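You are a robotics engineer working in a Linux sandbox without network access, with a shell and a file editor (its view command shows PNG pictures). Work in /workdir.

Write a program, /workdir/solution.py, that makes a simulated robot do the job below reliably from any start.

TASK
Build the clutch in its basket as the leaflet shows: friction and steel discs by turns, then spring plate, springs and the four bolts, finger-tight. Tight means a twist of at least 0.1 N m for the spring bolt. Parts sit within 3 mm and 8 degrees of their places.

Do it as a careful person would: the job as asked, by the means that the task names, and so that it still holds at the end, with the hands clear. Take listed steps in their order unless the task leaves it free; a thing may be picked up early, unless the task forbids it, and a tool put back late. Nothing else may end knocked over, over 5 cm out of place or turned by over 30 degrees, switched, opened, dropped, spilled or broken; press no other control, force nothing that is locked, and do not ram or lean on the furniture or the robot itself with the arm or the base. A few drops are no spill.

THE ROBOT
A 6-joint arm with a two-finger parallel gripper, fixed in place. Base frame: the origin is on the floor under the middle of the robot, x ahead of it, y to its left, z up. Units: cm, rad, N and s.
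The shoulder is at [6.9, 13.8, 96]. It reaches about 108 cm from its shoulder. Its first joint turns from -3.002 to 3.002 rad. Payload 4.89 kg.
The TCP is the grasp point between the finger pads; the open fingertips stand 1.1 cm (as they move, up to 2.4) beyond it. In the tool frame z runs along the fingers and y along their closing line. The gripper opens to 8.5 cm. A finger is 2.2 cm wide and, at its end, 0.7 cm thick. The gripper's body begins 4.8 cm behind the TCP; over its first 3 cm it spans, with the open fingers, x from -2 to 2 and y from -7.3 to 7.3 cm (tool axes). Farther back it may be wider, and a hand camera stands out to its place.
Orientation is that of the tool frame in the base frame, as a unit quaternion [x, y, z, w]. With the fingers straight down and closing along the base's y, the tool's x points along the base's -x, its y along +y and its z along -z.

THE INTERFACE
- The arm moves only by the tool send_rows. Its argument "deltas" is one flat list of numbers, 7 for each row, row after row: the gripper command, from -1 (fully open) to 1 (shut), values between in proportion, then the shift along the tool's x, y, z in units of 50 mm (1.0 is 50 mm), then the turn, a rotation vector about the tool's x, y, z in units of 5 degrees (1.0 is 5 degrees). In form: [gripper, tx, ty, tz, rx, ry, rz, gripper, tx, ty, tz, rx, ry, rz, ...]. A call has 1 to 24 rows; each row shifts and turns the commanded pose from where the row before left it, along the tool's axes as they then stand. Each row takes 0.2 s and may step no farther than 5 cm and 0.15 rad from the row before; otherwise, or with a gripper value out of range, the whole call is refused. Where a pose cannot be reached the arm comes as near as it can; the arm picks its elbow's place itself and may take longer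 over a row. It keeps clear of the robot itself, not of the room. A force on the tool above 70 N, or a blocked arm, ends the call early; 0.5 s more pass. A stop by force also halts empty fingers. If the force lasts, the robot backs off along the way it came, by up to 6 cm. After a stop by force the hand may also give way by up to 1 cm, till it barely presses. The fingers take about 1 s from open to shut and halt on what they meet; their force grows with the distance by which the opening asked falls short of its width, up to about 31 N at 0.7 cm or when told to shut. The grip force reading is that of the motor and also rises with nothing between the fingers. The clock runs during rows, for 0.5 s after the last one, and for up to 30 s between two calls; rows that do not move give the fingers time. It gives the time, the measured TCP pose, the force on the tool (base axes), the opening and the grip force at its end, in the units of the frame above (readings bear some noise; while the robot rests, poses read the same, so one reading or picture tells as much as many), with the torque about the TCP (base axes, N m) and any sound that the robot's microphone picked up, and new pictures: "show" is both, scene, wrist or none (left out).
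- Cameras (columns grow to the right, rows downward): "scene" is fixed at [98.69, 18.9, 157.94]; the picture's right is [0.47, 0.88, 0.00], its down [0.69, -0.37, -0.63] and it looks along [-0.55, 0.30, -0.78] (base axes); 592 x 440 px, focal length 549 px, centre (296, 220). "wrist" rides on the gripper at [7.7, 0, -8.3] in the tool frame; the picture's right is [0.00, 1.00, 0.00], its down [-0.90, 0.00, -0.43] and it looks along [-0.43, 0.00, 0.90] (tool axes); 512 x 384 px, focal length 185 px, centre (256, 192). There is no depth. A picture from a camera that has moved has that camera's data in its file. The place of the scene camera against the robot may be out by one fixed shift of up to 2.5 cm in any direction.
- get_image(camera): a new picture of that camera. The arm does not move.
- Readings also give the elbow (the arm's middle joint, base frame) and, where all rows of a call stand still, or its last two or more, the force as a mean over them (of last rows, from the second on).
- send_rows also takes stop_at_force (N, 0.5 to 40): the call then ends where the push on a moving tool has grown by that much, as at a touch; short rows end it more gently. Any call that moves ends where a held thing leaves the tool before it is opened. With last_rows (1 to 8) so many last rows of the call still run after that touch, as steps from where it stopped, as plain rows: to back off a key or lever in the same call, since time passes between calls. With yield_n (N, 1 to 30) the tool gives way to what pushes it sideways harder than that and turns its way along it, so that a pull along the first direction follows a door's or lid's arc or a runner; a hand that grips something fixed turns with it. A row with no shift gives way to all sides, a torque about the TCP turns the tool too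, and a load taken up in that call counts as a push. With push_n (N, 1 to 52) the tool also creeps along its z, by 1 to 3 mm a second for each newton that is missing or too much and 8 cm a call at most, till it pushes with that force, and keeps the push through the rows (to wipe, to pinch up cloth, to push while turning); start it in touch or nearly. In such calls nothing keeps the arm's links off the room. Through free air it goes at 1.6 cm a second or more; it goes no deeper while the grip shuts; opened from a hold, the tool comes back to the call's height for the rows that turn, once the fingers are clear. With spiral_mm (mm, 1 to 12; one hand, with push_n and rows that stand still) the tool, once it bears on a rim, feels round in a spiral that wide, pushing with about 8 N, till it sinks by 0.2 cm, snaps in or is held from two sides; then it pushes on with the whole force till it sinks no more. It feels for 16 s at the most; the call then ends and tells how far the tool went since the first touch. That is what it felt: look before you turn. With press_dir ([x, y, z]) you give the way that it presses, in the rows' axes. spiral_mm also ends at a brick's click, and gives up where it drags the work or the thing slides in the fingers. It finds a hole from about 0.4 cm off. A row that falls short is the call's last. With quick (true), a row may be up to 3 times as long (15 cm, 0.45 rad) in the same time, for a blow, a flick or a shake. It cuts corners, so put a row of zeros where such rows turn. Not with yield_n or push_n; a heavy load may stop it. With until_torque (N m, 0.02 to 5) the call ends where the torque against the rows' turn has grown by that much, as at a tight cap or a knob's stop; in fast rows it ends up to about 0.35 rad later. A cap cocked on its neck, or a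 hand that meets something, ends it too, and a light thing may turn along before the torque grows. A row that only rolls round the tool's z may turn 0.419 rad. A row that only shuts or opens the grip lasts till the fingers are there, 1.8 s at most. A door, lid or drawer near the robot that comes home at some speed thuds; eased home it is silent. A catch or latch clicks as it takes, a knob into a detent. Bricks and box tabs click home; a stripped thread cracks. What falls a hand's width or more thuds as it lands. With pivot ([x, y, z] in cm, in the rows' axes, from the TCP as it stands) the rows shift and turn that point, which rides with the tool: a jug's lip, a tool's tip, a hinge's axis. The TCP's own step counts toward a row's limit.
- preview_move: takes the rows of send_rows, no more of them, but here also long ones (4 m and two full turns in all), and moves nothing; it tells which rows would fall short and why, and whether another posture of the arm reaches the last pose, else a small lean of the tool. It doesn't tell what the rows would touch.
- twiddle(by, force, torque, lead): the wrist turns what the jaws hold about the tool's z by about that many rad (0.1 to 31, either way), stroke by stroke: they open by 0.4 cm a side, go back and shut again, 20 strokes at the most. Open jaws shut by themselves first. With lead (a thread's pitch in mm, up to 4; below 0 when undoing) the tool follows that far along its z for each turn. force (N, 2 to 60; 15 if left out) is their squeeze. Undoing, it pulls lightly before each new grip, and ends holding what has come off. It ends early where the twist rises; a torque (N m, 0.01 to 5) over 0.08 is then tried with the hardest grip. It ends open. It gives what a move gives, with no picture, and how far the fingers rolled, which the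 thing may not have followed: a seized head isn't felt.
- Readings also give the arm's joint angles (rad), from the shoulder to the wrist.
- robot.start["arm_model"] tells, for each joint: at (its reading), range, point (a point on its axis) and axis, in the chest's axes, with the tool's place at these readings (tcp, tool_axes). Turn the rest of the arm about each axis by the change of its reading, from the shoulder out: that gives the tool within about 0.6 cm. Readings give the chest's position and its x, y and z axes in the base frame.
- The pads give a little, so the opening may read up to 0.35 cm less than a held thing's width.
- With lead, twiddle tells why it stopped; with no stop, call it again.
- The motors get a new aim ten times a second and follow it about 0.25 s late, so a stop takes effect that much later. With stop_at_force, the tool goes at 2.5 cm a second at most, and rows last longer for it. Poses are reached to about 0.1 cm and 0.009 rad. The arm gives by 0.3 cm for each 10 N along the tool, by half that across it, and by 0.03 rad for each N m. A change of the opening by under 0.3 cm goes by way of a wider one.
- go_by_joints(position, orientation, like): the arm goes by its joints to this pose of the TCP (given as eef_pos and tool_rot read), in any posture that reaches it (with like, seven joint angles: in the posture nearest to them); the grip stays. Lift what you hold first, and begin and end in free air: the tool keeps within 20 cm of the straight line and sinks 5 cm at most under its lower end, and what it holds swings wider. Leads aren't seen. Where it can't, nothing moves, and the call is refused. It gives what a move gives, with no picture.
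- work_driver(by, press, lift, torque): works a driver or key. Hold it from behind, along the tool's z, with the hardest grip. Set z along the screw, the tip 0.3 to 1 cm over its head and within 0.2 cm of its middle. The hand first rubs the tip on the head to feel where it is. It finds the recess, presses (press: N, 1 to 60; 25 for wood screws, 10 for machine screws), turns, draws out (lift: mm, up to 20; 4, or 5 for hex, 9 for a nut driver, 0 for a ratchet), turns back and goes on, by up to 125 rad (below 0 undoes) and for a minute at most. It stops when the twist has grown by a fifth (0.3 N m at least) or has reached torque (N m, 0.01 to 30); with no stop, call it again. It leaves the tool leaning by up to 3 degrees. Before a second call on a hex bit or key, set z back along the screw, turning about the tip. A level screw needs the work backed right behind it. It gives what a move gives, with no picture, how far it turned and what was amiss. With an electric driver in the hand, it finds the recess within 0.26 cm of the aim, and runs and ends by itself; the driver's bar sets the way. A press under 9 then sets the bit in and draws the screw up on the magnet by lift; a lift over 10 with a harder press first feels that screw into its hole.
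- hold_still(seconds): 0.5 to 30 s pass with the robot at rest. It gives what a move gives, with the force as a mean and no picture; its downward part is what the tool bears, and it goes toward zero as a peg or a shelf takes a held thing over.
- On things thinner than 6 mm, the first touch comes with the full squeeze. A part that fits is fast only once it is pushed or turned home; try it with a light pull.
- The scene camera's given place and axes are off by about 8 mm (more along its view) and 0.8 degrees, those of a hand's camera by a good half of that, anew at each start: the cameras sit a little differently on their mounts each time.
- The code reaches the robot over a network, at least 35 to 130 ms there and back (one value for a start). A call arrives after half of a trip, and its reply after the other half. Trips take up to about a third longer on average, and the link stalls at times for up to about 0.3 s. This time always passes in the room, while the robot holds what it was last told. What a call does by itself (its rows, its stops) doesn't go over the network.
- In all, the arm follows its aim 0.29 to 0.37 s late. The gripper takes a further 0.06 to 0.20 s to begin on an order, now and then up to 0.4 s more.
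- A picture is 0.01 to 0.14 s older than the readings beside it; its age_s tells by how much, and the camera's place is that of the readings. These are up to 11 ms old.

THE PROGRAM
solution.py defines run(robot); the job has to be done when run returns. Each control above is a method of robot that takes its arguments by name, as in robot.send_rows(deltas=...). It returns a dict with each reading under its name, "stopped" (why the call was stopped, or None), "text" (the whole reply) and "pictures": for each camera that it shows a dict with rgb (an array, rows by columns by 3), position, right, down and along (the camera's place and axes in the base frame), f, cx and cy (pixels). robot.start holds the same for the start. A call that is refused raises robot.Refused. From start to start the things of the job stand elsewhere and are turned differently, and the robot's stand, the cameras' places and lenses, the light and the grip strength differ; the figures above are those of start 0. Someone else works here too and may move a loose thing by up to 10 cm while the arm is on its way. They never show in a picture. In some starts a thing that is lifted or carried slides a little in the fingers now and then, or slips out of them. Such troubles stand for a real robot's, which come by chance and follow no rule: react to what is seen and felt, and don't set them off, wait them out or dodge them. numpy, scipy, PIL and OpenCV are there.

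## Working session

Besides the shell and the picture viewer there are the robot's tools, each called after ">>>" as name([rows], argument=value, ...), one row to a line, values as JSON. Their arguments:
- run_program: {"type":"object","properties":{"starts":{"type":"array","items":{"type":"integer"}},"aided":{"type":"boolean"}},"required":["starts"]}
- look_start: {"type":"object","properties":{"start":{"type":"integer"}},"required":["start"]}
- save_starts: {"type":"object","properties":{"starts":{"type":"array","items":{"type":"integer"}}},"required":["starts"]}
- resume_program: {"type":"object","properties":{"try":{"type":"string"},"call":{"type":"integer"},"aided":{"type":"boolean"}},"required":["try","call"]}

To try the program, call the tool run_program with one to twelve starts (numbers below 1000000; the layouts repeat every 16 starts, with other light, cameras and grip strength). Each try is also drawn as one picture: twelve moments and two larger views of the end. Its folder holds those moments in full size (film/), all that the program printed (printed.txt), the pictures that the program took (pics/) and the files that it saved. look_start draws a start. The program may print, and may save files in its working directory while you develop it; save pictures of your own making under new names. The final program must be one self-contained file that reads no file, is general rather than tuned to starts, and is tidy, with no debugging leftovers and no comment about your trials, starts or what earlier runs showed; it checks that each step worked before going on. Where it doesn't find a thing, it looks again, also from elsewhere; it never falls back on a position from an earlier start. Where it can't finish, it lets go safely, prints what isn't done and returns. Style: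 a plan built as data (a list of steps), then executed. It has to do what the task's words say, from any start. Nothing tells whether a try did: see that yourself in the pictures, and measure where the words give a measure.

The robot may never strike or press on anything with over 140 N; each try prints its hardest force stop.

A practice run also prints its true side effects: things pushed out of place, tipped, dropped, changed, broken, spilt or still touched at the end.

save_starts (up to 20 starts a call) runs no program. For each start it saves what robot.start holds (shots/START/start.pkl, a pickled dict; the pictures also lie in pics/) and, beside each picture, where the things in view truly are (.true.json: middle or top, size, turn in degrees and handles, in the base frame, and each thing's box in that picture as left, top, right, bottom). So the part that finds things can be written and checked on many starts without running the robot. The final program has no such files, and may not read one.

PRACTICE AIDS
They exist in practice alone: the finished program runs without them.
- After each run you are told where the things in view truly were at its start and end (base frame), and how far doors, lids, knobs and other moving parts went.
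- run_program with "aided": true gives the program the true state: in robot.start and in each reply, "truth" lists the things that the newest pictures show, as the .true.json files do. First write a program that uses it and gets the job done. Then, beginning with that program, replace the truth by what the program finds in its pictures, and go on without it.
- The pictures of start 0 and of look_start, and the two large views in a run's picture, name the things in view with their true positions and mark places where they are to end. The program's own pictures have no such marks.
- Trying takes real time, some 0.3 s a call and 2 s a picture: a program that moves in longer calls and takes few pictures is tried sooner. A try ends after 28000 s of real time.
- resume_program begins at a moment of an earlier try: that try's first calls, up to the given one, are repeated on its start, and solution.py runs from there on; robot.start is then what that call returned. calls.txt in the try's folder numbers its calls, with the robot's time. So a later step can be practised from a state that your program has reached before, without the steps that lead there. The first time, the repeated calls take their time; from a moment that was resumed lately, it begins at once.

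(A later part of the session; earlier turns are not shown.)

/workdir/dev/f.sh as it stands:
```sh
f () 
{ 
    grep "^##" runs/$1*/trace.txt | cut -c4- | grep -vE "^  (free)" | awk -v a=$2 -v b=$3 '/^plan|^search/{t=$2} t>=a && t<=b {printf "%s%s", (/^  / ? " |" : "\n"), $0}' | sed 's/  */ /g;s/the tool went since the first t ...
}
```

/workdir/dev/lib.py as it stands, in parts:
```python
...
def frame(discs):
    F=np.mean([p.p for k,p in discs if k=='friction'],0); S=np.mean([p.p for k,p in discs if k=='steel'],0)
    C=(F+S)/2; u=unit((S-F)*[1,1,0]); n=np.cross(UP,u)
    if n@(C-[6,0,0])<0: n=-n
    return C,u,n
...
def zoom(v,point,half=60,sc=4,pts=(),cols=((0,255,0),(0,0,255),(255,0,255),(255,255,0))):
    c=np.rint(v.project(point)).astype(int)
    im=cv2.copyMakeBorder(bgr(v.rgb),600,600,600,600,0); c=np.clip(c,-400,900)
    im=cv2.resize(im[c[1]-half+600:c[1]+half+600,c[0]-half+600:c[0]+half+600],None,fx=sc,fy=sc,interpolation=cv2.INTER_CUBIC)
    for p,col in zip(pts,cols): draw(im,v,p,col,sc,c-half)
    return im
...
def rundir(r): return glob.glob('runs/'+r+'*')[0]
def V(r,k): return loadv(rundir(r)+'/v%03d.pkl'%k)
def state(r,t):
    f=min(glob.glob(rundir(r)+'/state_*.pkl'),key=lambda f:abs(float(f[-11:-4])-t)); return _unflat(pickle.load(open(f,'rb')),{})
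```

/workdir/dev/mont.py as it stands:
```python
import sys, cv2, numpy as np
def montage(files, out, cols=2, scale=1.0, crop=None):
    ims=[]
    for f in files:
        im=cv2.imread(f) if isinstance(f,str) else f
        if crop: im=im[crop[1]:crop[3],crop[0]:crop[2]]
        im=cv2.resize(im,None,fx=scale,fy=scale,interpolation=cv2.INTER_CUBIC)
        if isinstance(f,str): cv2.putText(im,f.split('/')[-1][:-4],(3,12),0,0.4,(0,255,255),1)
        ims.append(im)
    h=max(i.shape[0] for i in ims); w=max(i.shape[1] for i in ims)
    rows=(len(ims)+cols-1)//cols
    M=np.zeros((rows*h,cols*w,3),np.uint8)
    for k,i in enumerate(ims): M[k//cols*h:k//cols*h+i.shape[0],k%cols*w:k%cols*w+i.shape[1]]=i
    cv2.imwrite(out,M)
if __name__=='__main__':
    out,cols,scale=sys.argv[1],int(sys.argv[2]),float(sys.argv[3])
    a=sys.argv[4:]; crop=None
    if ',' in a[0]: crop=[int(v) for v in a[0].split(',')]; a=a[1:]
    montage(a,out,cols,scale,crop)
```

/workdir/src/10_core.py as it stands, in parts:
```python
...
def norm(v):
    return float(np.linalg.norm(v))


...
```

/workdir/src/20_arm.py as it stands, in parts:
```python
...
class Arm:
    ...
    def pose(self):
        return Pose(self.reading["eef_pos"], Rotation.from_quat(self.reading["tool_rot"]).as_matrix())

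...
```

>>> run_program(starts=[66,67,71,72,73,74])

```text
start 66: the program ran to its end; ended at 641 s after 247 calls; force stops 0; side effects: none; picture: runs/032_start66/film.png
truly, at the start (base frame, cm): friction disc middle [56.1, 35.6, 75.5], turned -45.0 degrees; toothed steel disc middle [81.6, 8.7, 75.5], turned -37.0 degrees; friction disc middle [45.9, 45.7, 75.5], turned -23.0 degrees; toothed steel disc middle [91.9, -1.4, 75.5], turned -23.0 degrees; friction disc middle [66.2, 45.8, 75.5], turned -1.0 degrees; toothed steel disc middle [91.7, 19.0, 75.5], turned -10.0 degrees; friction disc middle [56.0, 55.9, 75.5], turned 21.0 degrees; spring plate middle [97.5, 17.5, 76.5], turned -44.0 degrees; clutch spring middle [66.6, 31.5, 75.2], turned 122.0 degrees; clutch spring middle [72.8, 27.2, 77.2], turned 87.0 degrees; clutch spring middle [71.4, 22.8, 75.2], turned -119.0 degrees; clutch spring middle [76.4, 15.2, 75.2], turned 138.0 degrees; spring bolt middle [59.4, 22.5, 75.8], turned -45.0 degrees; spring bolt middle [57.3, 15.3, 75.1], turned -90.0 degrees; spring bolt middle [63.6, 11.4, 75.1], turned 67.0 degrees; spring bolt middle [67.5, 7.3, 75.1], turned -37.0 degrees
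truly, at the end (base frame, cm): toothed steel disc middle [78.4, 31.8, 78.3], turned 135.0 degrees; friction disc middle [78.4, 31.8, 79.0], turned -105.0 degrees; toothed steel disc middle [78.6, 31.8, 78.8], turned 75.0 degrees; spring plate middle [77.7, 21.2, 77.7], turned -62.0 degrees; clutch spring middle [66.6, 31.5, 75.2], turned 122.0 degrees; clutch spring middle [72.8, 27.2, 77.2], turned 87.0 degrees; clutch spring middle [71.4, 22.8, 75.2], turned -119.0 degrees; clutch spring middle [76.4, 15.2, 75.2], turned 138.0 degrees; spring bolt middle [59.4, 22.5, 75.8], turned -45.0 degrees; spring bolt middle [57.3, 15.3, 75.1], turned -90.0 degrees; spring bolt middle [63.6, 11.4, 75.1], turned 67.0 degrees; spring bolt middle [67.5, 7.3, 75.1], turned -37.0 degrees; clutch leaflet middle [96.9, 44.8, 87.3], turned -42.0 degrees; bolt holder middle [66.1, 19.4, 75.4], turned -45.0 degrees; disc board middle [91.8, 8.8, 74.7], turned -44.0 degrees; disc board middle [56.0, 45.8, 74.7], turned -45.0 degrees
friction disc (layer 1): injected drop
steel disc (layer 2): injected drop
steel disc (layer 4): the steel disc is not in its place
steel disc (layer 6): the spring plate is not where it was
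spring plate: injected drop
The clutch is built.

start 67: the program ran to its end; ended at 438 s after 188 calls; force stops 0; side effects: none; picture: runs/032_start67/film.png
truly, at the start (base frame, cm): friction disc middle [49.0, 36.5, 75.5], turned -48.0 degrees; toothed steel disc middle [77.0, 11.4, 75.5], turned -37.0 degrees; friction disc middle [39.2, 47.2, 75.5], turned -26.0 degrees; toothed steel disc middle [87.1, 1.6, 75.5], turned -31.0 degrees; friction disc middle [59.6, 46.2, 75.5], turned -4.0 degrees; toothed steel disc middle [86.9, 21.8, 75.5], turned -9.0 degrees; friction disc middle [49.9, 56.9, 75.5], turned 18.0 degrees; spring plate middle [96.1, 3.4, 76.3], turned 170.0 degrees; clutch spring middle [59.4, 29.6, 77.1], turned -45.0 degrees; clutch spring middle [63.9, 31.6, 75.2], turned 167.0 degrees; clutch spring middle [67.1, 21.3, 77.1], turned 47.0 degrees; clutch spring middle [75.7, 14.5, 76.8], turned 37.0 degrees; spring bolt middle [55.9, 26.0, 75.8], turned -45.0 degrees; spring bolt middle [59.1, 22.8, 75.8], turned -45.0 degrees; spring bolt middle [62.4, 19.5, 75.8], turned -45.0 degrees; spring bolt middle [70.5, 3.2, 75.1], turned -64.0 degrees
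truly, at the end (base frame, cm): friction disc middle [75.0, 35.3, 78.0], turned -45.0 degrees; toothed steel disc middle [75.0, 35.3, 78.3], turned 46.0 degrees; friction disc middle [74.9, 35.4, 79.0], turned -105.0 degrees; toothed steel disc middle [74.9, 35.3, 78.8], turned 45.0 degrees; friction disc middle [74.9, 35.3, 78.5], turned -165.0 degrees; spring plate middle [76.5, 17.4, 76.6], turned -135.0 degrees; clutch spring middle [59.4, 29.6, 77.1], turned -45.0 degrees; clutch spring middle [63.9, 31.6, 75.2], turned 167.0 degrees; clutch spring middle [67.1, 21.3, 77.1], turned 47.0 degrees; clutch spring middle [85.3, 20.2, 75.8], turned 46.0 degrees; spring bolt middle [55.9, 26.0, 75.8], turned -45.0 degrees; spring bolt middle [59.1, 22.8, 75.8], turned -45.0 degrees; spring bolt middle [62.4, 19.5, 75.8], turned -45.0 degrees; spring bolt middle [70.5, 3.2, 75.1], turned -64.0 degrees; clutch leaflet middle [94.8, 47.3, 87.3], turned -32.0 degrees; bolt holder middle [62.6, 23.0, 75.4], turned -45.0 degrees
steel disc (layer 4): injected drop
spring plate: injected drop
The clutch is built.

start 71: the program ran to its end; ended at 2505 s after 753 calls; force stops 0; side effects: none; picture: runs/032_start71/film.png
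truly, at the start (base frame, cm): friction disc middle [18.1, 61.1, 75.5], turned 1.0 degrees; toothed steel disc middle [57.7, 61.1, 75.5], turned 10.0 degrees; friction disc middle [3.7, 60.8, 75.5], turned 23.0 degrees; toothed steel disc middle [72.1, 61.9, 75.5], turned 24.0 degrees; friction disc middle [17.8, 75.5, 75.5], turned 45.0 degrees; toothed steel disc middle [56.9, 75.5, 75.5], turned 38.0 degrees; friction disc middle [3.4, 75.2, 75.5], turned 67.0 degrees; spring plate middle [65.3, 73.6, 76.6], turned -14.0 degrees; clutch spring middle [22.0, 59.4, 76.9], turned 6.0 degrees; clutch spring middle [38.3, 68.0, 75.2], turned -94.0 degrees; clutch spring middle [41.9, 69.0, 74.8], turned 178.0 degrees; clutch spring middle [48.1, 71.4, 74.8], turned -93.0 degrees; spring bolt middle [31.1, 52.3, 75.1], turned 126.0 degrees; spring bolt middle [35.7, 57.9, 75.8], turned 0.0 degrees; spring bolt middle [35.5, 53.6, 75.1], turned -46.0 degrees; spring bolt middle [44.9, 57.9, 75.8], turned 0.0 degrees
truly, at the end (base frame, cm): friction disc middle [18.1, 61.1, 75.5], turned 1.0 degrees; friction disc middle [38.0, 78.0, 78.5], turned -60.0 degrees; toothed steel disc middle [38.0, 78.0, 78.3], turned -60.0 degrees; friction disc middle [38.0, 78.0, 77.5], turned 120.0 degrees; toothed steel disc middle [46.8, 76.0, 77.5], turned 118.0 degrees; friction disc middle [38.1, 78.0, 78.0], turned -119.0 degrees; spring plate middle [17.8, 75.4, 76.4], turned 31.0 degrees; clutch spring middle [22.0, 59.4, 76.9], turned 6.0 degrees; clutch spring middle [38.3, 68.0, 75.2], turned -94.0 degrees; clutch spring middle [41.9, 69.0, 74.8], turned 178.0 degrees; clutch spring middle [48.1, 71.4, 74.8], turned -93.0 degrees; spring bolt middle [31.1, 52.3,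 75.1], turned 126.0 degrees; spring bolt middle [35.7, 57.9, 75.8], turned 0.0 degrees; spring bolt middle [35.5, 53.6, 75.1], turned -46.0 degrees; spring bolt middle [44.9, 57.9, 75.8], turned 0.0 degrees; disc board middle [10.7, 68.1, 74.7], turned 1.0 degrees
friction disc (layer 1): injected drop
steel disc (layer 6): injected drop
steel disc (layer 6): the arm was stopped: stopped in row 12: the held thing left the tool; the commanded pose is now the measured one
steel disc (layer 6): the arm was stopped: stopped in row 12: the held thing left the tool; the commanded pose is now the measured one
steel disc (layer 6): the arm was stopped: stopped in row 3: the held thing left the tool; the commanded pose is now the measured one
steel disc (layer 6): the arm was stopped: stopped in row 12: the held thing left the tool; the commanded pose is now the measured one
steel disc (layer 6): the arm was stopped: stopped in row 3: the held thing left the tool; the commanded pose is now the measured one
steel disc (layer 6): no steel disc could be brought into a good grip
Not done: steel disc (layer 6), friction disc (layer 7), spring plate

start 72: the program ran to its end; ended at 4874 s after 1456 calls; force stops 0; side effects: none; picture: runs/032_start72/film.png
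truly, at the start (base frame, cm): friction disc middle [19.5, 48.3, 75.5], turned -2.0 degrees; toothed steel disc middle [58.1, 48.6, 75.5], turned 8.0 degrees; friction disc middle [5.1, 48.7, 75.5], turned 20.0 degrees; toothed steel disc middle [72.5, 48.7, 75.5], turned 22.0 degrees; friction disc middle [19.9, 62.7, 75.5], turned 42.0 degrees; toothed steel disc middle [57.9, 63.0, 75.5], turned 36.0 degrees; friction disc middle [5.5, 63.1, 75.5], turned 64.0 degrees; spring plate middle [75.1, 65.3, 76.4], turned -91.0 degrees; clutch spring middle [24.6, 53.3, 75.8], turned 24.0 degrees; clutch spring middle [33.3, 56.8, 77.2], turned -145.0 degrees; clutch spring middle [40.3, 53.9, 74.8], turned 179.0 degrees; clutch spring middle [51.6, 56.2, 75.8], turned -96.0 degrees; spring bolt middle [32.7, 41.8, 75.8], turned -1.0 degrees; spring bolt middle [37.3, 41.7, 75.8], turned -1.0 degrees; spring bolt middle [41.9, 41.6, 75.8], turned -1.0 degrees; spring bolt middle [46.5, 41.5, 75.8], turned -1.0 degrees
truly, at the end (base frame, cm): friction disc middle [5.1, 48.7, 75.5], turned 20.0 degrees; friction disc middle [38.0, 63.1, 78.7], turned -120.0 degrees; spring plate middle [58.7, 48.4, 76.4], turned -90.0 degrees; clutch spring middle [24.6, 53.3, 75.8], turned 24.0 degrees; clutch spring middle [33.3, 56.8, 77.2], turned -145.0 degrees; clutch spring middle [40.3, 53.9, 74.8], turned 179.0 degrees; clutch spring middle [52.2, 56.0, 75.8], turned -95.0 degrees; spring bolt middle [32.7, 41.8, 75.8], turned -1.0 degrees; spring bolt middle [37.3, 41.7, 75.8], turned -1.0 degrees; spring bolt middle [41.9, 41.6, 75.8], turned -1.0 degrees; spring bolt middle [46.5, 41.5, 75.8], turned -1.0 degrees; disc board middle [65.8, 55.7, 74.7], turned 1.0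 degrees; bolt holder middle [39.6, 44.3, 75.4], turned -1.0 degrees
friction disc (layer 1): injected drop
steel disc (layer 2): injected drop
steel disc (layer 2): the steel disc is not in its place
steel disc (layer 6): no steel disc could be brought into a good grip
steel disc (layer 6): no steel disc could be brought into a good grip
steel disc (layer 6): no steel disc could be brought into a good grip
steel disc (layer 6): no steel disc could be brought into a good grip
steel disc (layer 6): no steel disc could be brought into a good grip
steel disc (layer 6): no steel disc could be brought into a good grip
steel disc (layer 6): no steel disc could be brought into a good grip
Not done: steel disc (layer 6), friction disc (layer 7), spring plate

start 73: the program ran to its end; ended at 563 s after 227 calls; force stops 0; side effects: none; picture: runs/032_start73/film.png
truly, at the start (base frame, cm): friction disc middle [17.4, 54.9, 75.5], turned -1.0 degrees; toothed steel disc middle [58.1, 53.6, 75.5], turned 10.0 degrees; friction disc middle [3.0, 55.2, 75.5], turned 21.0 degrees; toothed steel disc middle [72.5, 54.3, 75.5], turned 24.0 degrees; friction disc middle [17.7, 69.3, 75.5], turned 43.0 degrees; toothed steel disc middle [56.7, 67.8, 75.5], turned 42.0 degrees; friction disc middle [3.3, 69.6, 75.5], turned 65.0 degrees; spring plate middle [62.8, 68.2, 76.5], turned -81.0 degrees; clutch spring middle [32.1, 56.4, 75.2], turned -33.0 degrees; clutch spring middle [35.7, 52.9, 77.1], turned 0.0 degrees; clutch spring middle [40.8, 58.8, 75.2], turned -8.0 degrees; clutch spring middle [52.1, 59.1, 75.8], turned -71.0 degrees; spring bolt middle [33.5, 43.5, 75.1], turned -46.0 degrees; spring bolt middle [35.7, 47.9, 75.8], turned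 0.0 degrees; spring bolt middle [40.3, 47.9, 75.8], turned 0.0 degrees; spring bolt middle [46.4, 43.5, 75.1], turned 29.0 degrees
truly, at the end (base frame, cm): friction disc middle [38.0, 68.0, 79.0], turned -60.0 degrees; toothed steel disc middle [38.0, 68.0, 78.3], turned -120.0 degrees; toothed steel disc middle [38.0, 67.9, 78.8], turned 120.0 degrees; spring plate middle [50.1, 59.0, 77.0], turned -90.0 degrees; clutch spring middle [32.1, 56.4, 75.2], turned -33.0 degrees; clutch spring middle [40.8, 58.8, 75.2], turned -8.0 degrees; clutch leaflet middle [44.1, 91.7, 87.3], turned 9.0 degrees; bolt holder middle [38.0, 50.4, 75.4], turned 0.0 degrees; disc board middle [64.9, 61.2, 74.7], turned 3.0 degrees; disc board middle [10.3, 62.2, 74.7], turned -1.0 degrees
friction disc (layer 1): the fingers met something above the friction disc
steel disc (layer 4): injected drop
friction disc (layer 5): injected drop
spring plate: injected drop
The clutch is built.

start 74: the program ran to its end; ended at 670 s after 201 calls; force stops 0; side effects: none; picture: runs/032_start74/film.png
truly, at the start (base frame, cm): friction disc middle [24.1, 54.2, 75.5], turned 0.0 degrees; toothed steel disc middle [62.6, 60.7, 75.5], turned 6.0 degrees; friction disc middle [9.7, 54.2, 75.5], turned 22.0 degrees; toothed steel disc middle [77.0, 60.3, 75.5], turned 20.0 degrees; friction disc middle [24.1, 68.6, 75.5], turned 44.0 degrees; toothed steel disc middle [63.0, 75.1, 75.5], turned 34.0 degrees; friction disc middle [9.7, 68.6, 75.5], turned 66.0 degrees; spring plate middle [71.1, 75.7, 76.6], turned 78.0 degrees; clutch spring middle [27.4, 54.1, 76.8], turned 21.0 degrees; clutch spring middle [39.4, 63.2, 75.2], turned -151.0 degrees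; clutch spring middle [48.0, 64.3, 75.2], turned 87.0 degrees; clutch spring middle [53.9, 60.3, 74.8], turned 87.0 degrees; spring bolt middle [36.6, 46.6, 75.1], turned -14.0 degrees; spring bolt middle [40.7, 52.9, 75.8], turned 0.0 degrees; spring bolt middle [44.7, 48.0, 75.1], turned 164.0 degrees; spring bolt middle [56.3, 50.1, 75.1], turned -76.0 degrees
truly, at the end (base frame, cm): friction disc middle [43.1, 73.0, 78.9], turned 0.0 degrees; toothed steel disc middle [62.6, 60.7, 75.5], turned 6.0 degrees; friction disc middle [43.2, 73.0, 79.6], turned -61.0 degrees; toothed steel disc middle [77.0, 60.3, 75.5], turned 20.0 degrees; friction disc middle [34.1, 75.7, 79.7], turned 97.0 degrees; toothed steel disc middle [63.0, 75.1, 75.5], turned 34.0 degrees; friction disc middle [43.2, 73.0, 79.3], turned -120.0 degrees; spring plate middle [9.2, 68.4, 76.4], turned 121.0 degrees; clutch spring middle [28.9, 54.9, 75.4], turned -90.0 degrees; clutch spring middle [39.4, 63.2, 75.2], turned -151.0 degrees; clutch spring middle [48.0, 64.3, 75.2], turned 87.0 degrees; clutch spring middle [53.9, 60.3, 74.8], turned 87.0 degrees; spring bolt middle [36.6, 46.6, 75.1], turned -14.0 degrees; spring bolt middle [40.7, 52.9, 75.8], turned 0.0 degrees; spring bolt middle [44.7, 48.0, 75.1], turned 164.0 degrees; spring bolt middle [56.3, 50.1, 75.1], turned -76.0 degrees
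friction disc (layer 1): injected drop
friction disc (layer 1): the friction disc is not in its place
friction disc (layer 1): the friction disc is not in its place
friction disc (layer 1): the friction disc is not in its place
friction disc (layer 1): the fingers met something above the friction disc
friction disc (layer 1): the friction disc is not held as it should be
friction disc (layer 1): the fingers met something above the friction disc
Not done: friction disc (layer 1), steel disc (layer 2), friction disc (layer 3), steel disc (layer 4), friction disc (layer 5), steel disc (layer 6), friction disc (layer 7), spring plate
```

```bash
cd /workdir && . dev/f.sh; for s in 66 67 73; do grep -A3 "DROP plate" runs/032_start$s/trace.txt | grep -c . ; grep "^##" runs/032_start$s/trace.txt | tail -3; done; echo; f 032_start72 0 520 330; echo; f 032_start74 0 700 330
```

```text
4
## DROP plate [ 4.2 -3.1 11.7]
## trouble: injected drop
##   looks 0.69 [-0.03 -0.   -0.23]
4
## DROP plate [ 13.6 -11.6  11.6]
## trouble: injected drop
##   looks 0.8 [-0.03  0.02 -0.25]
4
## DROP plate [12.7 -9.1 11.3]
## trouble: injected drop
##   looks 0.68 [-0.01  0.01 -0.31]


basket [38.05 62.83 74.05] 179.94 0.76 bench 74.05 fix [-0.46 0.09 0.39]
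stock {'friction': 4, 'steel': 3, 'plate': 1, 'spring': 4, 'bolt': 4}
plan 25.3 friction [-18.2 -0.3 1.7] basket 2.2 w 1.95 | refit friction [0.02 0.01 0. ] tilt 0 0.0 share 0.86 0.95
plan 52.2 friction [-18.2 -0.3 1.7] basket 2.2 w 1.95 | took [ 0.05 0.04 -0.03] 1.95
DROP friction [-12.8 -2.7 10.9]
trouble: injected drop | looks 0.0 35
search 95.6 {'friction': 4, 'steel': 3, 'plate': 1, 'spring': 4, 'bolt': 4}
plan 95.6 friction [-12.4 -2.8 2. ] basket 0.2 w 1.95 lean 5 0 tilt 0 [] | refit friction [-0.01 -0.01 -0. ] tilt 5 4.5 share 0.79 0.79
plan 122.3 friction [-12.4 -2.8 2. ] basket 0.2 w 1.95 lean 5 0 tilt 0 [] | took [ 0.06 -0.05 0.06] 1.96 | in hand [-0.04 -0.12 -0.11] [-0.2 0.1 0.5] 0.89 1.96 | looks 0.71 35 | stack -0.19
plan 149.4 steel [19.8 -0. 1.6] basket 0.7 w 1.42 | refit steel [-0.02 0.02 0. ] tilt 0 0.0 share 0.91 0.96
plan 156.7 steel [19.8 -0. 1.6] basket 0.7 w 1.42 | took [0.14 0.04 0.01] 1.43
DROP steel [ 8.1 -2.4 10.8]
trouble: injected drop | looks 0.11 35
search 206.7 {'friction': 3, 'steel': 2, 'plate': 1, 'spring': 4, 'bolt': 4}
plan 206.7 steel [ 20. -14.4 1.6] basket 0.7 w 1.42 | refit steel [-0.03 0.01 0. ] tilt 0 0.0 share 0.9 0.97
plan 243.8 steel [ 20. -14.4 1.6] basket 0.7 w 1.42 | took [-0.01 0.03 0.04] 1.37 | in hand [-0.01 -0.12 -0.05] [-0.3 0.2 0.8] 0.85 1.37 | looks 0.77 35 | stack 1.83 | stack 1.53 | stack 0.88 | stack 0.87
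trouble: the steel disc is not in its place | looks 1.0 34 | stack 0.92 | stack 0.86 | stack 0.87 | stack 0.57
search 327.8 {'friction': 3, 'steel': 2, 'plate': 1, 'spring': 4, 'bolt': 4}
plan 327.8 steel [ 34.9 -14.3 1.6] basket 0.8 w 1.42 | refit steel [-0.04 0.02 0. ] tilt 0 0.0 share 0.92 1.02
plan 354.5 steel [ 34.8 -14.3 1.6] basket 0.7 w 1.42 | took [ 0.01 -0.03 0.06] 1.41 | in hand [0.01 0.14 0.02] [ 0.2 0.1 -0.6] 0.8 1.41 | looks 1.0 34 | stack 0.31 | stack -0.35
plan 387.2 friction [-18.6 -14.7 1.7] basket 1.0 w 1.22 | refit friction [0. 0.05 0. ] tilt 0 0.0 share 0.82 0.96
plan 394.4 friction [-18.6 -14.7 1.7] basket 1.0 w 1.22 | took [-0.06 0.06 -0.02] 1.25 | in hand [ 0.08 -0.03 -0.05] [-0.2 -0.5 0.6] 0.94 1.22 | looks 1.0 36 | stack 0.55 | stack 0.15
plan 430.6 steel [ 9. -3.2 3.4] basket 0.7 w 1.42 lean 38 0 tilt 0 [] | refit steel [-0.19 -0.87 -0.21] tilt 38 34.9 share 0.85 1.05
plan 443.9 steel [ 8.9 -4.1 3.1] basket 0.6 w 1.42 lean 35 0 tilt 0 [] | took [-0.07 -0.05 -0.02] 1.39 | in hand [-0. -0.1 -0.07] [-0.4 0.6 -0.7] 0.85 1.39 | looks 1.0 36 | stack -0.06
plan 476.4 friction [-32.6 0.1 1.7] basket 0.9 w 1.22 | refit friction [0.04 0.03 0. ] tilt 0 0.0 share 0.68 0.81
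plan 483.5 friction [-32.6 0.1 1.7] basket 0.9 w 1.22 | took [ 0. 0.02 -0.01] 1.22 | in hand [ 0.03 0.01 -0.09] [-0.3 0. -0.2] 0.97 1.22 | looks 0.97 36 | stack 0.07


basket [43.2 72.94 74.02] 0.06 0.81 bench 74.04 fix [-0.24 0.58 -0.56]
stock {'friction': 4, 'steel': 3, 'plate': 1, 'spring': 4, 'bolt': 4}
plan 26.0 friction [-18.9 -4.3 1.7] basket 2.2 w 1.95 | refit friction [-0. 0.04 0. ] tilt 0 0.0 share 0.81 0.9
plan 54.2 friction [-18.9 -4.3 1.7] basket 2.2 w 1.95 | took [ 0.01 -0.03 -0.02] 1.95
DROP friction [-4.1 0. 10.8]
trouble: injected drop | looks 0.11 35
search 98.3 {'friction': 3, 'steel': 3, 'plate': 1, 'spring': 4, 'bolt': 4}
plan 98.3 friction [-19. -18.7 1.7] basket 1.0 w 1.22 | refit friction [-0.03 0.02 0. ] tilt 0 0.0 share 0.92 0.96
plan 128.6 friction [-19. -18.7 1.7] basket 1.0 w 1.22 | took [0.04 0.06 0.03] 1.23 | in hand [-0.08 0.13 0.03] [ 0.1 -0.1 -0.9] 0.91 1.23 | looks 0.34 35
trouble: the friction disc is not in its place | looks 0.34 35
search 189.2 {'friction': 2, 'steel': 3, 'plate': 1, 'spring': 4, 'bolt': 3}
plan 189.2 friction [-33.3 -4.3 1.7] basket 0.9 w 1.22 | refit friction [0.02 0.02 0. ] tilt 0 0.0 share 0.77 0.75
plan 220.0 friction [-33.3 -4.3 1.7] basket 0.9 w 1.22 | took [-0.01 -0.04 -0.07] 1.26 | in hand [-0.1 0.12 -0. ] [0.1 0.2 1.3] 0.94 1.26 | looks 0.29 35
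trouble: the friction disc is not in its place | looks 0.25 36
search 275.7 {'friction': 1, 'steel': 3, 'plate': 1, 'spring': 4, 'bolt': 4}
plan 275.7 friction [-33.5 -18.7 1.7] basket 0.7 w 1.95 | refit friction [-0.05 0.02 0. ] tilt 0 0.0 share 0.86 0.92
plan 300.1 friction [-33.5 -18.7 1.7] basket 0.7 w 1.95 | took [ 0.1 -0.02 0.06] 1.96 | in hand [ 0.16 -0.09 0.07] [-0.2 -0.3 1.5] 0.87 1.96 | looks 0.42 36
trouble: the friction disc is not in its place | looks 0.46 35
search 361.7 {'friction': 0, 'steel': 3, 'plate': 1, 'spring': 4, 'bolt': 4}
plan 361.7 plate [28.1 2.7 2. ] rest 11.7 w 2.2 lean 27 29 tilt 0 [] | refit plate [-0.02 0.01 -0.11] tilt 2 0.0 share 0.78 0.82
plan 392.1 plate [28. 2.7 1.9] rest 11.5 w 2.2 lean 29 29 tilt 0 [] | took [-0. 0.02 -0.04] 2.2 | in hand [-0.07 0.14 0.1 ] [ 0.5 -1.6 -0.4] 0.85 2.2
search 440.4 {'friction': 1, 'steel': 3, 'plate': 1, 'spring': 4, 'bolt': 4}
plan 440.4 friction [ 0.5 -0.2 7.7] basket 0.1 w 1.95 lean 9 0 tilt 0 [] | refit friction [-0.13 0. -1.01] tilt 9 19.3 share 0.84 0.86
plan 460.8 friction [ 0.4 -0.2 6.7] basket 2.0 w 1.95 lean 19 0 tilt 0 []
trouble: the fingers met something above the friction disc | looks 0.0 15
search 502.9 {'friction': 0, 'steel': 3, 'plate': 1, 'spring': 4, 'bolt': 4}
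plan 502.9 plate [-19.3 -4.3 1.9] rest 10.3 w 2.2 | refit plate [0.05 0.01 0. ] tilt 0 0.0 share 0.79 0.88
plan 526.9 plate [-19.3 -4.3 1.9] rest 10.3 w 2.2 | took [-0.05 0.01 0.01] 2.19 | in hand [-0.12 0.01 -0.02] [0.6 0.1 0. ] 0.85 2.19
search 569.4 {'friction': 1, 'steel': 3, 'plate': 1, 'spring': 4, 'bolt': 4}
plan 569.4 friction [ 0.5 -0.2 7. ] basket 2.3 w 1.95 lean 16 0 tilt 0 [] | refit friction [-0.01 -0.07 -0.17] tilt 16 18.0 share 0.69 0.77
plan 593.1 friction [ 0.5 -0.3 6.8] basket 5.7 w 1.95 lean 18 0 tilt 0 [] | took [-0.09 -0.02 0.07] 1.6
trouble: the friction disc is not held as it should be | looks 0.2 20
search 637.4 {'friction': 1, 'steel': 3, 'plate': 1, 'spring': 4, 'bolt': 4}
plan 637.4 friction [-0.1 0.1 6.3] basket 1.9 w 1.95 lean 3 0 tilt 0 [] | refit friction [ 0.18 -0.03 0.1 ] tilt 3 4.7 share 0.48 0.55
plan 660.6 friction [0. 0. 6.4] basket 0.7 w 1.22 lean 5 0 tilt 0 []
trouble: the fingers met something above the friction disc
```

```bash
cd /workdir && cat src/30_rings.py src/45_flat.py
```

```text
# ---------------------------------------------------------------- fitting outlines to edges

class Outline:
    """Points on a thing's upper edges, with level normals that point out of the (maybe bright) material."""

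    def __init__(self, *pieces, bright=False):
        self.bright = bright
        self.points = np.vstack([p for p, _ in pieces])
        self.normals = np.vstack([n for _, n in pieces])


def circle(radius, angles, z=0.0, hole=False, centre=(0, 0)):
    out = heading(angles)
    return radius * out + [*centre, z], -out if hole else out


def rectangle(half_x, half_y, z=0.0, spacing=0.6):
    points, normals = [], []
    for k, (near, far) in enumerate([(half_x, half_y), (half_y, half_x)] * 2):
        along = np.arange(0.3 - far, far - 0.2, spacing)[:, None]
        points.append(near * heading(k * PI / 2) + along * heading((k + 1) * PI / 2) + z * UP)
        normals.append(np.tile(heading(k * PI / 2), (len(along), 1)))
    return np.vstack(points), np.vstack(normals)


def repeated(count, offsets_deg):
    return np.radians(np.add.outer(np.arange(count) * 360 / count, offsets_deg)).ravel()


class Edges:
    """The picture's edges nearest to an outline. Edges with a side face below them are left out."""

    def __init__(self, view, outline, pose, reach, hidden=None):
        points, normals = pose(outline.points), outline.normals @ pose.R.T
        sight = points - view.pose.p
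        pixels = view.project(points)
        along = unit(view.project(points + 0.02 * np.cross(pose.axis, normals)) - pixels)
        across = along[:, ::-1] * [1, -1]
        offsets = np.arange(-reach - 1.5, reach + 1.6, 0.5)
        lines = pixels[:, None] + offsets[:, None] * across[:, None]
        facing = np.sum(unit(sight) * normals, 1)
        keep = (facing > -0.12) & (sight @ view.pose.axis > 2) & view.sees(lines).all(1)
        if hidden is not None:
            keep &= ~hidden(view, points)
        self.view, self.expected = view, int(keep.sum())
        profile = view.sample(view.rgb, lines, cv2.INTER_CUBIC)
        profile = profile + 1.5 * (profile - profile.mean(2, keepdims=True))
        change = profile[:, 3:] + profile[:, 2:-1] - profile[:, 1:-2] - profile[:, :-3]
        slope = np.linalg.norm(change, axis=2)
        if outline.bright:
            outward = np.sign(np.sum((view.project(points + 0.02 * normals) - pixels) * across, 1))
            slope = np.maximum(-outward[:, None] * change.sum(2) / math.sqrt(3), 0)
        middles = offsets[:-3] + 0.75
        crest = (slope[:, 1:-1] >= slope[:, :-2]) & (slope[:, 1:-1] >= slope[:, 2:])
        merit = crest * np.sqrt(slope[:, 1:-1]) * np.exp(-0.5 * (middles[1:-1] / reach) ** 2)
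        best, rows = merit.argmax(1) + 1, np.arange(len(points))
        before, top, after = (slope[rows, best + k] for k in (-1, 0, 1))
        shift = middles[best] + 0.25 * (before - after) / np.minimum(before - 2 * top + after, -1e-6)
        keep &= (merit.max(1) > 0) & (top > 12)
        self.points, self.across = outline.points[keep], across[keep]
        self.targets = (pixels + shift[:, None] * across)[keep]
        self.weights = np.sqrt(np.minimum(top[keep] / 60, 1.0))

    def misses(self, pose, camera=None):
        return np.sum((self.view.project(pose(self.points), camera) - self.targets) * self.across, 1)


def solve(residuals, size, scale=0.4, rounds=25):
    """Robust least squares from zero, by damped and reweighted Gauss-Newton steps."""
    def cost(r):
        return np.log1p((r / scale) ** 2).sum()

    x, damping = np.zeros(size), 1e-3
    r = residuals(x)
    for _ in range(rounds):
        slopes = np.array([residuals(x + step) - r for step in 1e-4 * np.eye(size)]) / 1e-4
        weighted = slopes / (1 + (r / scale) ** 2)
        curve = weighted @ slopes.T
        for _ in range(6):
            step = -np.linalg.solve(curve + damping * np.diag(np.diag(curve)) + 1e-9 * np.eye(size), weighted @ r)
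            trial = residuals(x + step)
            if cost(trial) <= cost(r):
                break
            damping *= 10
        else:
            break
        gain, x, r, damping = cost(r) - cost(trial), x + step, trial, damping / 4
        if gain < 2e-4 * cost(r):
            break
    return x


def fit_outline(views, outline, pose, spread, reaches=(4, 3, 2, 1.5), hidden=None):
    """Refines a pose; `spread` is its doubt in x, y, z and about them. Also gives the share of edges met."""
    spread, prior = np.array(spread, float), pose
    for reach in reaches:
        found = [Edges(view, outline, pose, reach, hidden) for view in views]
        so_far = np.r_[pose.p - prior.p, rotvec_of(pose.R @ prior.R.T)]

        def residuals(x):
            trial = pose.nudged(x * spread)
            pull = 0.05 * (so_far / spread + x)
            return np.concatenate([e.weights * e.misses(trial) for e in found] + [np.tile(pull, 16)])

        pose = pose.nudged(solve(residuals, 6, 0.25 * reach) * spread)
    met = sum(int((np.abs(e.misses(pose)) < 0.6).sum()) for e in found)
    return pose, met / max(sum(e.expected for e in found), 0.15 * len(outline.points))


# ---------------------------------------------------------------- discs (origin: middle of the top face)

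DISC_RADIUS, DISC_BORE, TOOTH_RADIUS = 5.2, 4.09, 3.89
THICKNESS = {"friction": 0.3, "steel": 0.2, "plate": 0.5}
PITCH = {"friction": PI / 3, "steel": PI / 6, "plate": PI / 2}
OUTLINES = {
    "friction": Outline(circle(5.24, repeated(6, [11, 19, 23, 26, 34, 37, 41, 49])),
                        circle(4.15, repeated(24, [5, 10]), hole=True)),
    "steel": Outline(circle(DISC_RADIUS, repeated(60, [0])),
                     circle(DISC_BORE, repeated(12, [-2, 2]), hole=True),
                     circle(TOOTH_RADIUS, repeated(12, [13, 17]), hole=True)),
    "plain": Outline(circle(DISC_RADIUS, repeated(72, [0]))),
}


def ring_scores(view, grid, z):
    """How well a friction disc and a steel disc fit at each cell of the grid, from 0 to 1."""
    pad = int(6.5 / grid.step) + 1
    wide = Grid(grid.point(grid.n // 2, grid.n // 2, z), (grid.n // 2 + pad + 0.5) * grid.step, grid.step)
    rgb, seen = wide.rectify(view, z)
    red, yellow = chroma(cv2.GaussianBlur(rgb, (0, 0), 0.2 / grid.step))
    scores = {}
    for kind, feature in (("friction", red), ("steel", -np.hypot(red, yellow))):
        image, total = np.where(seen, feature, np.nan), 0.0
        for direction in heading(np.arange(24) * PI / 12):
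            corners = np.rint(np.outer([3.3, 4.62, 6.0], direction[:2]) / grid.step).astype(int) + pad
            inside, band, outside = (image[y:y + grid.n, x:x + grid.n] for x, y in corners)
            total = total + np.clip(np.nan_to_num(band - np.maximum(inside, outside)), -0.1, 0.2)
        scores[kind] = total / (24 * 0.2)
    return scores


def peaks(score, grid, z, least, apart, most):
    """The best cells of a score as (value, point), best first."""
    score, found = np.array(score, np.float32), []
    while len(found) < most and score.max() >= least:
        row, column = np.unravel_index(score.argmax(), score.shape)
        found.append((float(score[row, column]), grid.point(column, row, z)))
        cv2.circle(score, (int(column), int(row)), int(apart / grid.step), -1e9, -1)
    return found


def spot_ring(view, kind, near, half):
    """The best place for a level disc near a point, as (score, point)."""
    grid = Grid(near, half, 0.15)
    score = cv2.GaussianBlur(ring_scores(view, grid, near[2])[kind], (0, 0), 1.5)
    return peaks(score, grid, near[2], -9, 1, 1)[0]


def harmonic(views, pose, order, radii, measure, side=0):
    """Phase of a pattern that repeats `order` times round a disc; `measure` maps colours at the radii to a value."""
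    angles, total = np.arange(720) * PI / 360, 0j
    window = np.ones(720 // order)
    for view in views:
        points = pose(np.multiply.outer(radii, heading(angles)))
        pixels = view.project(points)
        away = np.sum(unit(points[0] - view.pose.p) * unit(points[0] - pose.p), 1)
        seen = view.sees(pixels).all(0) & (side * away > -0.25)
        value = measure(*view.sample(view.rgb, pixels)) * seen

        def smooth(v):
            return np.convolve(np.tile(v, 3), window, "same")[720:1440] / len(window)

        ripple = value - smooth(value)
        ripple = ripple / (smooth(np.abs(ripple)) + 0.3 * np.abs(ripple[seen]).mean() + 1e-6) if seen.any() else ripple
        total += np.sum(ripple * (smooth(seen) > 0.99) * np.exp(1j * order * angles))
    return np.angle(total) / order


def disc_turn(views, kind, pose, known=False):
    """The disc's pose with its x axis on a tab or on a gap between teeth."""
    if kind == "steel":
        return pose.spun(harmonic(views, pose, 12, [3.98, 4.5], lambda a, b: np.linalg.norm(a - b, axis=1), -1))
    if not known:
        pose = pose.spun(harmonic(views, pose, 6, [5.55], lambda a: -np.hypot(*chroma(a))))
    return pose.spun(harmonic(views, pose, 24, [4.4, 4.6, 4.8], lambda *c: -chroma(sum(c) / 3)[0]))


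def fit_disc(views, kind, pose, spread=(0.5, 0.5, 0.3, 0.1, 0.1), known=False, hidden=None):
    """The disc's pose and the share of its edges that were met."""
    spread = (*spread, 1e-5)
    first = OUTLINES["plain" if kind == "steel" and not known else kind]
    pose, _ = fit_outline(views, first, pose, spread, (5, 4, 3), hidden)
    pose = disc_turn(views, kind, pose, known)
    pose, share = fit_outline(views, OUTLINES[kind], pose, spread, (2.5, 2, 1.5), hidden)
    return disc_turn(views, kind, pose, True), share


def calibrate(views, discs):
    """Finds how the hand camera really sits, from level discs seen in several views.

    Updates the views and gives the correction and the height of the discs' underside."""
    fix, height = views[0].fix, np.median([pose.p[2] - THICKNESS[kind] for kind, pose in discs])
    places = np.array([pose.p[:2] for _, pose in discs])
    yaws = [pose.yaw for _, pose in discs]

    def unpack(x):
        moved = places + x[7:].reshape(-1, 2)
        poses = [level([*xy, height + x[6] + THICKNESS[kind]], yaw) for xy, yaw, (kind, _) in zip(moved, yaws, discs)]
        return fix.nudged(x[:6] * [1, 1, 1, 0.03, 0.03, 0.03]), poses

    size = 7 + places.size
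    for reach in (0, 3, 2, 2, 1.5):
        poses = unpack(np.zeros(size))[1]
        sightings = []
        for k, ((kind, _), pose) in enumerate(zip(discs, poses)):
            for view in views:
                if reach:
                    sightings.append((k, view, Edges(view, OUTLINES[kind], pose, reach)))
                elif view.sees(view.project(pose.p[None]))[0]:
                    score, point = spot_ring(view, kind, pose.p, 2.5)
                    if score > 0.55:
                        sightings.append((k, view, view.project(point)))

        def residuals(x):
            trial, moved = unpack(x)
            cameras = {id(view): view.given @ trial for view in views}
            return np.concatenate([0.1 * x] + [
                seen.weights * seen.misses(moved[k], cameras[id(view)]) if reach else
                view.project(moved[k].p, cameras[id(view)]) - seen for k, view, seen in sightings])

        x = solve(residuals, size, 0.25 * reach or 2.0)
        fix, poses = unpack(x)
        places, height = places + x[7:].reshape(-1, 2), height + x[6]
        for view in views:
            view.fix = fix
        yaws = [disc_turn(views, kind, pose).yaw for (kind, _), pose in zip(discs, poses)]
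    return fix, height, [(kind, level(pose.p, yaw)) for (kind, _), pose, yaw in zip(discs, poses, yaws)]


def rings_at(view, grid, z):
    """The level discs that a picture shows at a height, as (score, kind, point)."""
    scores = ring_scores(view, grid, z)
    return [(score, kind, point) for kind in scores for score, point in peaks(scores[kind], grid, z, 0.45, 5, 4)]


def first_sight(view, grid, z):
    """The level discs at about this height, as (kind, pose), set to the height that their size tells."""
    heights = z + (view.pose.p[2] - z) * np.array([0, -0.08, 0.08, -0.16, 0.16])
    rings = max((rings_at(view, grid, h) for h in heights), key=lambda found: sum(ring[0] for ring in found))
    for _ in range(2):
        if len({kind for _, kind, _ in rings}) < 2:
            return []
        fits = [fit_outline([view], OUTLINES["plain"], level(point), (5, 5, 8, 1e-5, 1e-5, 1e-5), (3, 2, 2, 1.5))
                for _, _, point in rings]
        rings = rings_at(view, grid, np.median([pose.p[2] for pose, _ in sorted(fits, key=lambda fit: -fit[1])[:5]]))
    return [(kind, level(point)) for _, kind, point in rings]


# ---------------------------------------------------------------- the spring plate, the boards and the holder

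HOLE_RADIUS = 0.6
OUTLINES["plate"] = Outline(circle(DISC_RADIUS, repeated(48, [0])),
                            *[circle(HOLE_RADIUS, repeated(12, [0]), 0.0, True, post[:2]) for post in POSTS])
BOARD, HOLDER = (14.5, 14.5, 0.0, 0.6), (8.8, 5.0, 0.0, 1.9)
SLOT_OFFSET, RAIL_OFFSET = 7.2, 2.8
HOLDER_PLACES = (-6.9, -2.3, 2.3, 6.9)


def mosaic(views, grid, z, feature):
    """A feature of the colours, laid on the plane at height z and averaged over the views."""
    total, count = 0.0, 1e-3
    for view in views:
        rgb, seen = grid.rectify(view, z, cv2.GaussianBlur(view.rgb, (0, 0), 0.8))
        weight = seen * np.maximum(-unit(grid.points(z) - view.pose.p)[..., 2], 0) ** 4
        total, count = total + weight * feature(sum(chroma(rgb)) / 2), count + weight
    return (total / count).astype(np.float32)


def correlate(image, grid, *terms):
    """At each cell, a weighted sum of the image's means over sets of offsets."""
    size = int(max(np.abs(offsets[:, :2]).max() for _, offsets in terms) / grid.step) + 1
    kernel = np.zeros((2 * size + 1,) * 2, np.float32)
    for weight, offsets in terms:
        cells = np.rint(offsets[:, :2] / grid.step).astype(int) + size
        np.add.at(kernel, (cells[:, 1], cells[:, 0]), weight / len(offsets))
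    return cv2.filter2D(image, -1, kernel, borderType=cv2.BORDER_CONSTANT)


def plate_scores(views, grid, z):
    grey = mosaic(views, grid, z, lambda warmth: np.exp(-((warmth + 0.05) / 0.11) ** 2))
    inside = np.multiply.outer([1.5, 3.4, 3.8, 4.4], heading(repeated(36, [0]))).reshape(-1, 3)
    return correlate(grey, grid, (1, inside), (-1, 6.2 * heading(repeated(48, [0]))))


def fit_plate(views, pose, spread=(0.5, 0.5, 0.4, 0.15, 0.15), known=False, hidden=None):
    """The plate's pose, with its holes where the basket has its posts, and the share of its edges that were met."""
    if not known:
        pose, _ = fit_outline(views, OUTLINES["plain"], pose, (*spread, 1e-5), (10, 7, 5, 3), hidden)
        pose = pose.spun(harmonic(views, pose, 4, [2.4, 2.8], lambda a, b: log_grey(a + b)))
    return fit_outline(views, OUTLINES["plate"], pose, (*spread, 0.1), (4, 3, 2, 1.5), hidden)


def fit_box(views, box, pose):
    outline = Outline(rectangle(box[0], box[1], box[3]))
    return fit_outline(views, outline, pose, (0.5, 0.5, 1e-5, 1e-5, 1e-5, 0.05), (5, 3, 2))[0]


def find_boxes(views, grid, bench, box, count):
    """The poses of wooden slabs of this size on the bench."""
    wood = mosaic(views, grid, bench + box[3], lambda warmth: np.clip(warmth / 0.2, -1, 0.5))
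    points, normals = rectangle(box[0], box[1], spacing=grid.step)
    yaws = np.arange(0, PI / 2 if box[0] == box[1] else PI, 0.5 / box[0])
    scores = np.array([correlate(wood, grid, (1, spun(points - 0.6 * normals)), (-1, spun(points + 0.6 * normals)))
                       for spun in (level([0, 0, 0], yaw) for yaw in yaws)])
    found = []
    for score, point in peaks(scores.max(0), grid, bench, 0.6, 1.5 * box[1], count):
        column, row = np.rint(grid.cell(point)).astype(int)
        pose = fit_box(views, box, level(point, yaws[scores[:, row, column].argmax()]))
        TRACE('box', box, round(score, 2), pose.p.round(2), round(math.degrees(pose.yaw), 1))  # DEV
        found.append(pose)
    return found
```

```bash
cd /workdir && cat > /tmp/v.py <<'EOF'
exec(open('dev/lib.py').read())
def pics(r,t0,t1):
    return [int(l.split()[1]) for l in open(rundir(r)+'/trace.txt') if l.startswith('picture') and t0<float(l.split()[2])<=t1]
rows=[]
for r,t0,t1 in (('032_start72',160,207),('032_start74',60,99),('032_start71',None,None)):
    if t0 is None:
        L=open(rundir(r)+'/trace.txt').read().split('DROP steel')[1]; t1=float(L.split('## search')[1].split()[0]); t0=t1-42
    sc=state(r,t0).scene; ks=pics(r,t0,t1+.1); print(r,ks)
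    vs=[V(r,k) for k in ks]; vs=sorted(vs,key=lambda v:norm((v.pose.p-sc.frame.p)[:2]))[:4]
    rows.append(np.hstack([zoom(v,sc.frame([0,0,5]),110,1.5) for v in vs]))
cv2.imwrite('/tmp/a.png',np.vstack(rows))
EOF
python3 /tmp/v.py; . dev/f.sh; f 032_start71 330 900 260
```

```text
032_start72 [25, 26, 27, 28, 29, 30, 31, 32, 33, 34]
032_start74 [10, 11, 12, 13, 14, 15, 16, 17, 18]
032_start71 [44, 45, 46, 47, 48, 49, 50, 51, 52, 53]

plan 330.7 steel [18.8 -2.4 1.6] basket 0.7 w 1.42 | refit steel [ 0.04 -0.03 0. ] tilt 0 0.0 share 0.98 1.08
plan 338.2 steel [18.9 -2.5 1.6] basket 0.7 w 1.42 | took [-0.07 0.02 -0.01] 1.43
DROP steel [ 9.5 -4.2 10.8]
trouble: injected drop | looks 0.22 36
search 387.9 {'friction': 1, 'steel': 0, 'plate': 1, 'spring': 4, 'bolt': 4}
plan 387.9 plate [ 19.7 -16.8 1.9] rest 10.3 w 2.2 | refit plate [-0. 0.03 0. ] tilt 0 0.0 share 0.8 0.87
plan 421.9 plate [ 19.7 -16.8 1.9] rest 10.3 w 2.2 | took [0.04 0.08 0.02] 2.18 | in hand [ 0.05 0.01 -0.03] [ 0.6 -0. -0.6] 0.81 2.18
search 462.6 {'friction': 1, 'steel': 0, 'plate': 1, 'spring': 4, 'bolt': 4}
plan 462.6 plate [-20.3 -2.5 1.9] rest 10.3 w 2.2 | refit plate [-0.02 0.02 0. ] tilt 0 0.0 share 0.79 0.9
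plan 492.6 plate [-20.4 -2.5 1.9] rest 10.3 w 2.2 | took [ 0.07 -0.09 -0.01] 2.2 | in hand [ 0.08 -0.05 -0.12] [0.4 0.1 0.1] 0.83 2.2
search 542.8 {'friction': 1, 'steel': 0, 'plate': 1, 'spring': 4, 'bolt': 3}
plan 542.8 plate [-34.7 -3. 1.9] rest 10.0 w 2.2 | refit plate [0.02 0.04 0. ] tilt 0 0.0 share 0.77 0.84
plan 575.2 plate [-34.7 -2.9 1.9] rest 10.0 w 2.2 | took [ 0.1 -0.11 -0.03] 2.19 | in hand [ 0.13 -0.02 -0.08] [0.4 0.5 0.2] 0.8 2.19
search 613.8 {'friction': 1, 'steel': 0, 'plate': 1, 'spring': 4, 'bolt': 4}
plan 613.8 plate [-20.1 -2.5 1.9] rest 10.3 w 2.2 | refit plate [-0.02 -0. 0. ] tilt 0 0.0 share 0.8 0.84
plan 649.3 plate [-20.2 -2.5 1.9] rest 10.3 w 2.2 | took [ 0.09 -0.04 0.03] 2.2 | in hand [ 0.08 -0.04 -0.07] [ 0.5 -0.3 0.3] 0.81 2.2
search 702.8 {'friction': 1, 'steel': 0, 'plate': 1, 'spring': 4, 'bolt': 4}
plan 702.8 plate [-34.6 -2.7 1.9] rest 10.0 w 2.2 | refit plate [-0.01 0.02 0. ] tilt 0 0.0 share 0.79 0.94
plan 737.9 plate [-34.6 -2.7 1.9] rest 10.0 w 2.2 | took [ 0.02 -0.03 -0.06] 2.2 | in hand [ 0.08 -0.03 -0.12] [ 0.5 -0. -0.2] 0.86 2.2
search 781.6 {'friction': 1, 'steel': 0, 'plate': 1, 'spring': 4, 'bolt': 4}
plan 781.6 plate [-20.4 -2.6 1.9] rest 10.3 w 2.2 | refit plate [-0.01 0. 0. ] tilt 0 0.0 share 0.81 0.93
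plan 811.5 plate [-20.4 -2.6 1.9] rest 10.3 w 2.2 | took [-0. -0.1 0.06] 2.2
trouble: the arm was stopped: stopped in row 12: the held thing left the tool; the commanded pose is now the measured one | looks 0.22 36
search 857.4 {'friction': 1, 'steel': 0, 'plate': 1, 'spring': 4, 'bolt': 4}
plan 857.4 plate [-33.2 -2.7 1.9] rest 10.0 w 2.2 | refit plate [ 0. -0.01 0. ] tilt 0 0.0 share 0.69 0.73
plan 892.5 plate [-33.2 -2.7 1.9] rest 10.0 w 2.2 | took [-0.01 -0.03 -0.04] 2.19 | in hand [ 0.06 -0.12 -0.08] [ 0.4 0.5 -0. ] 0.83 2.19
```

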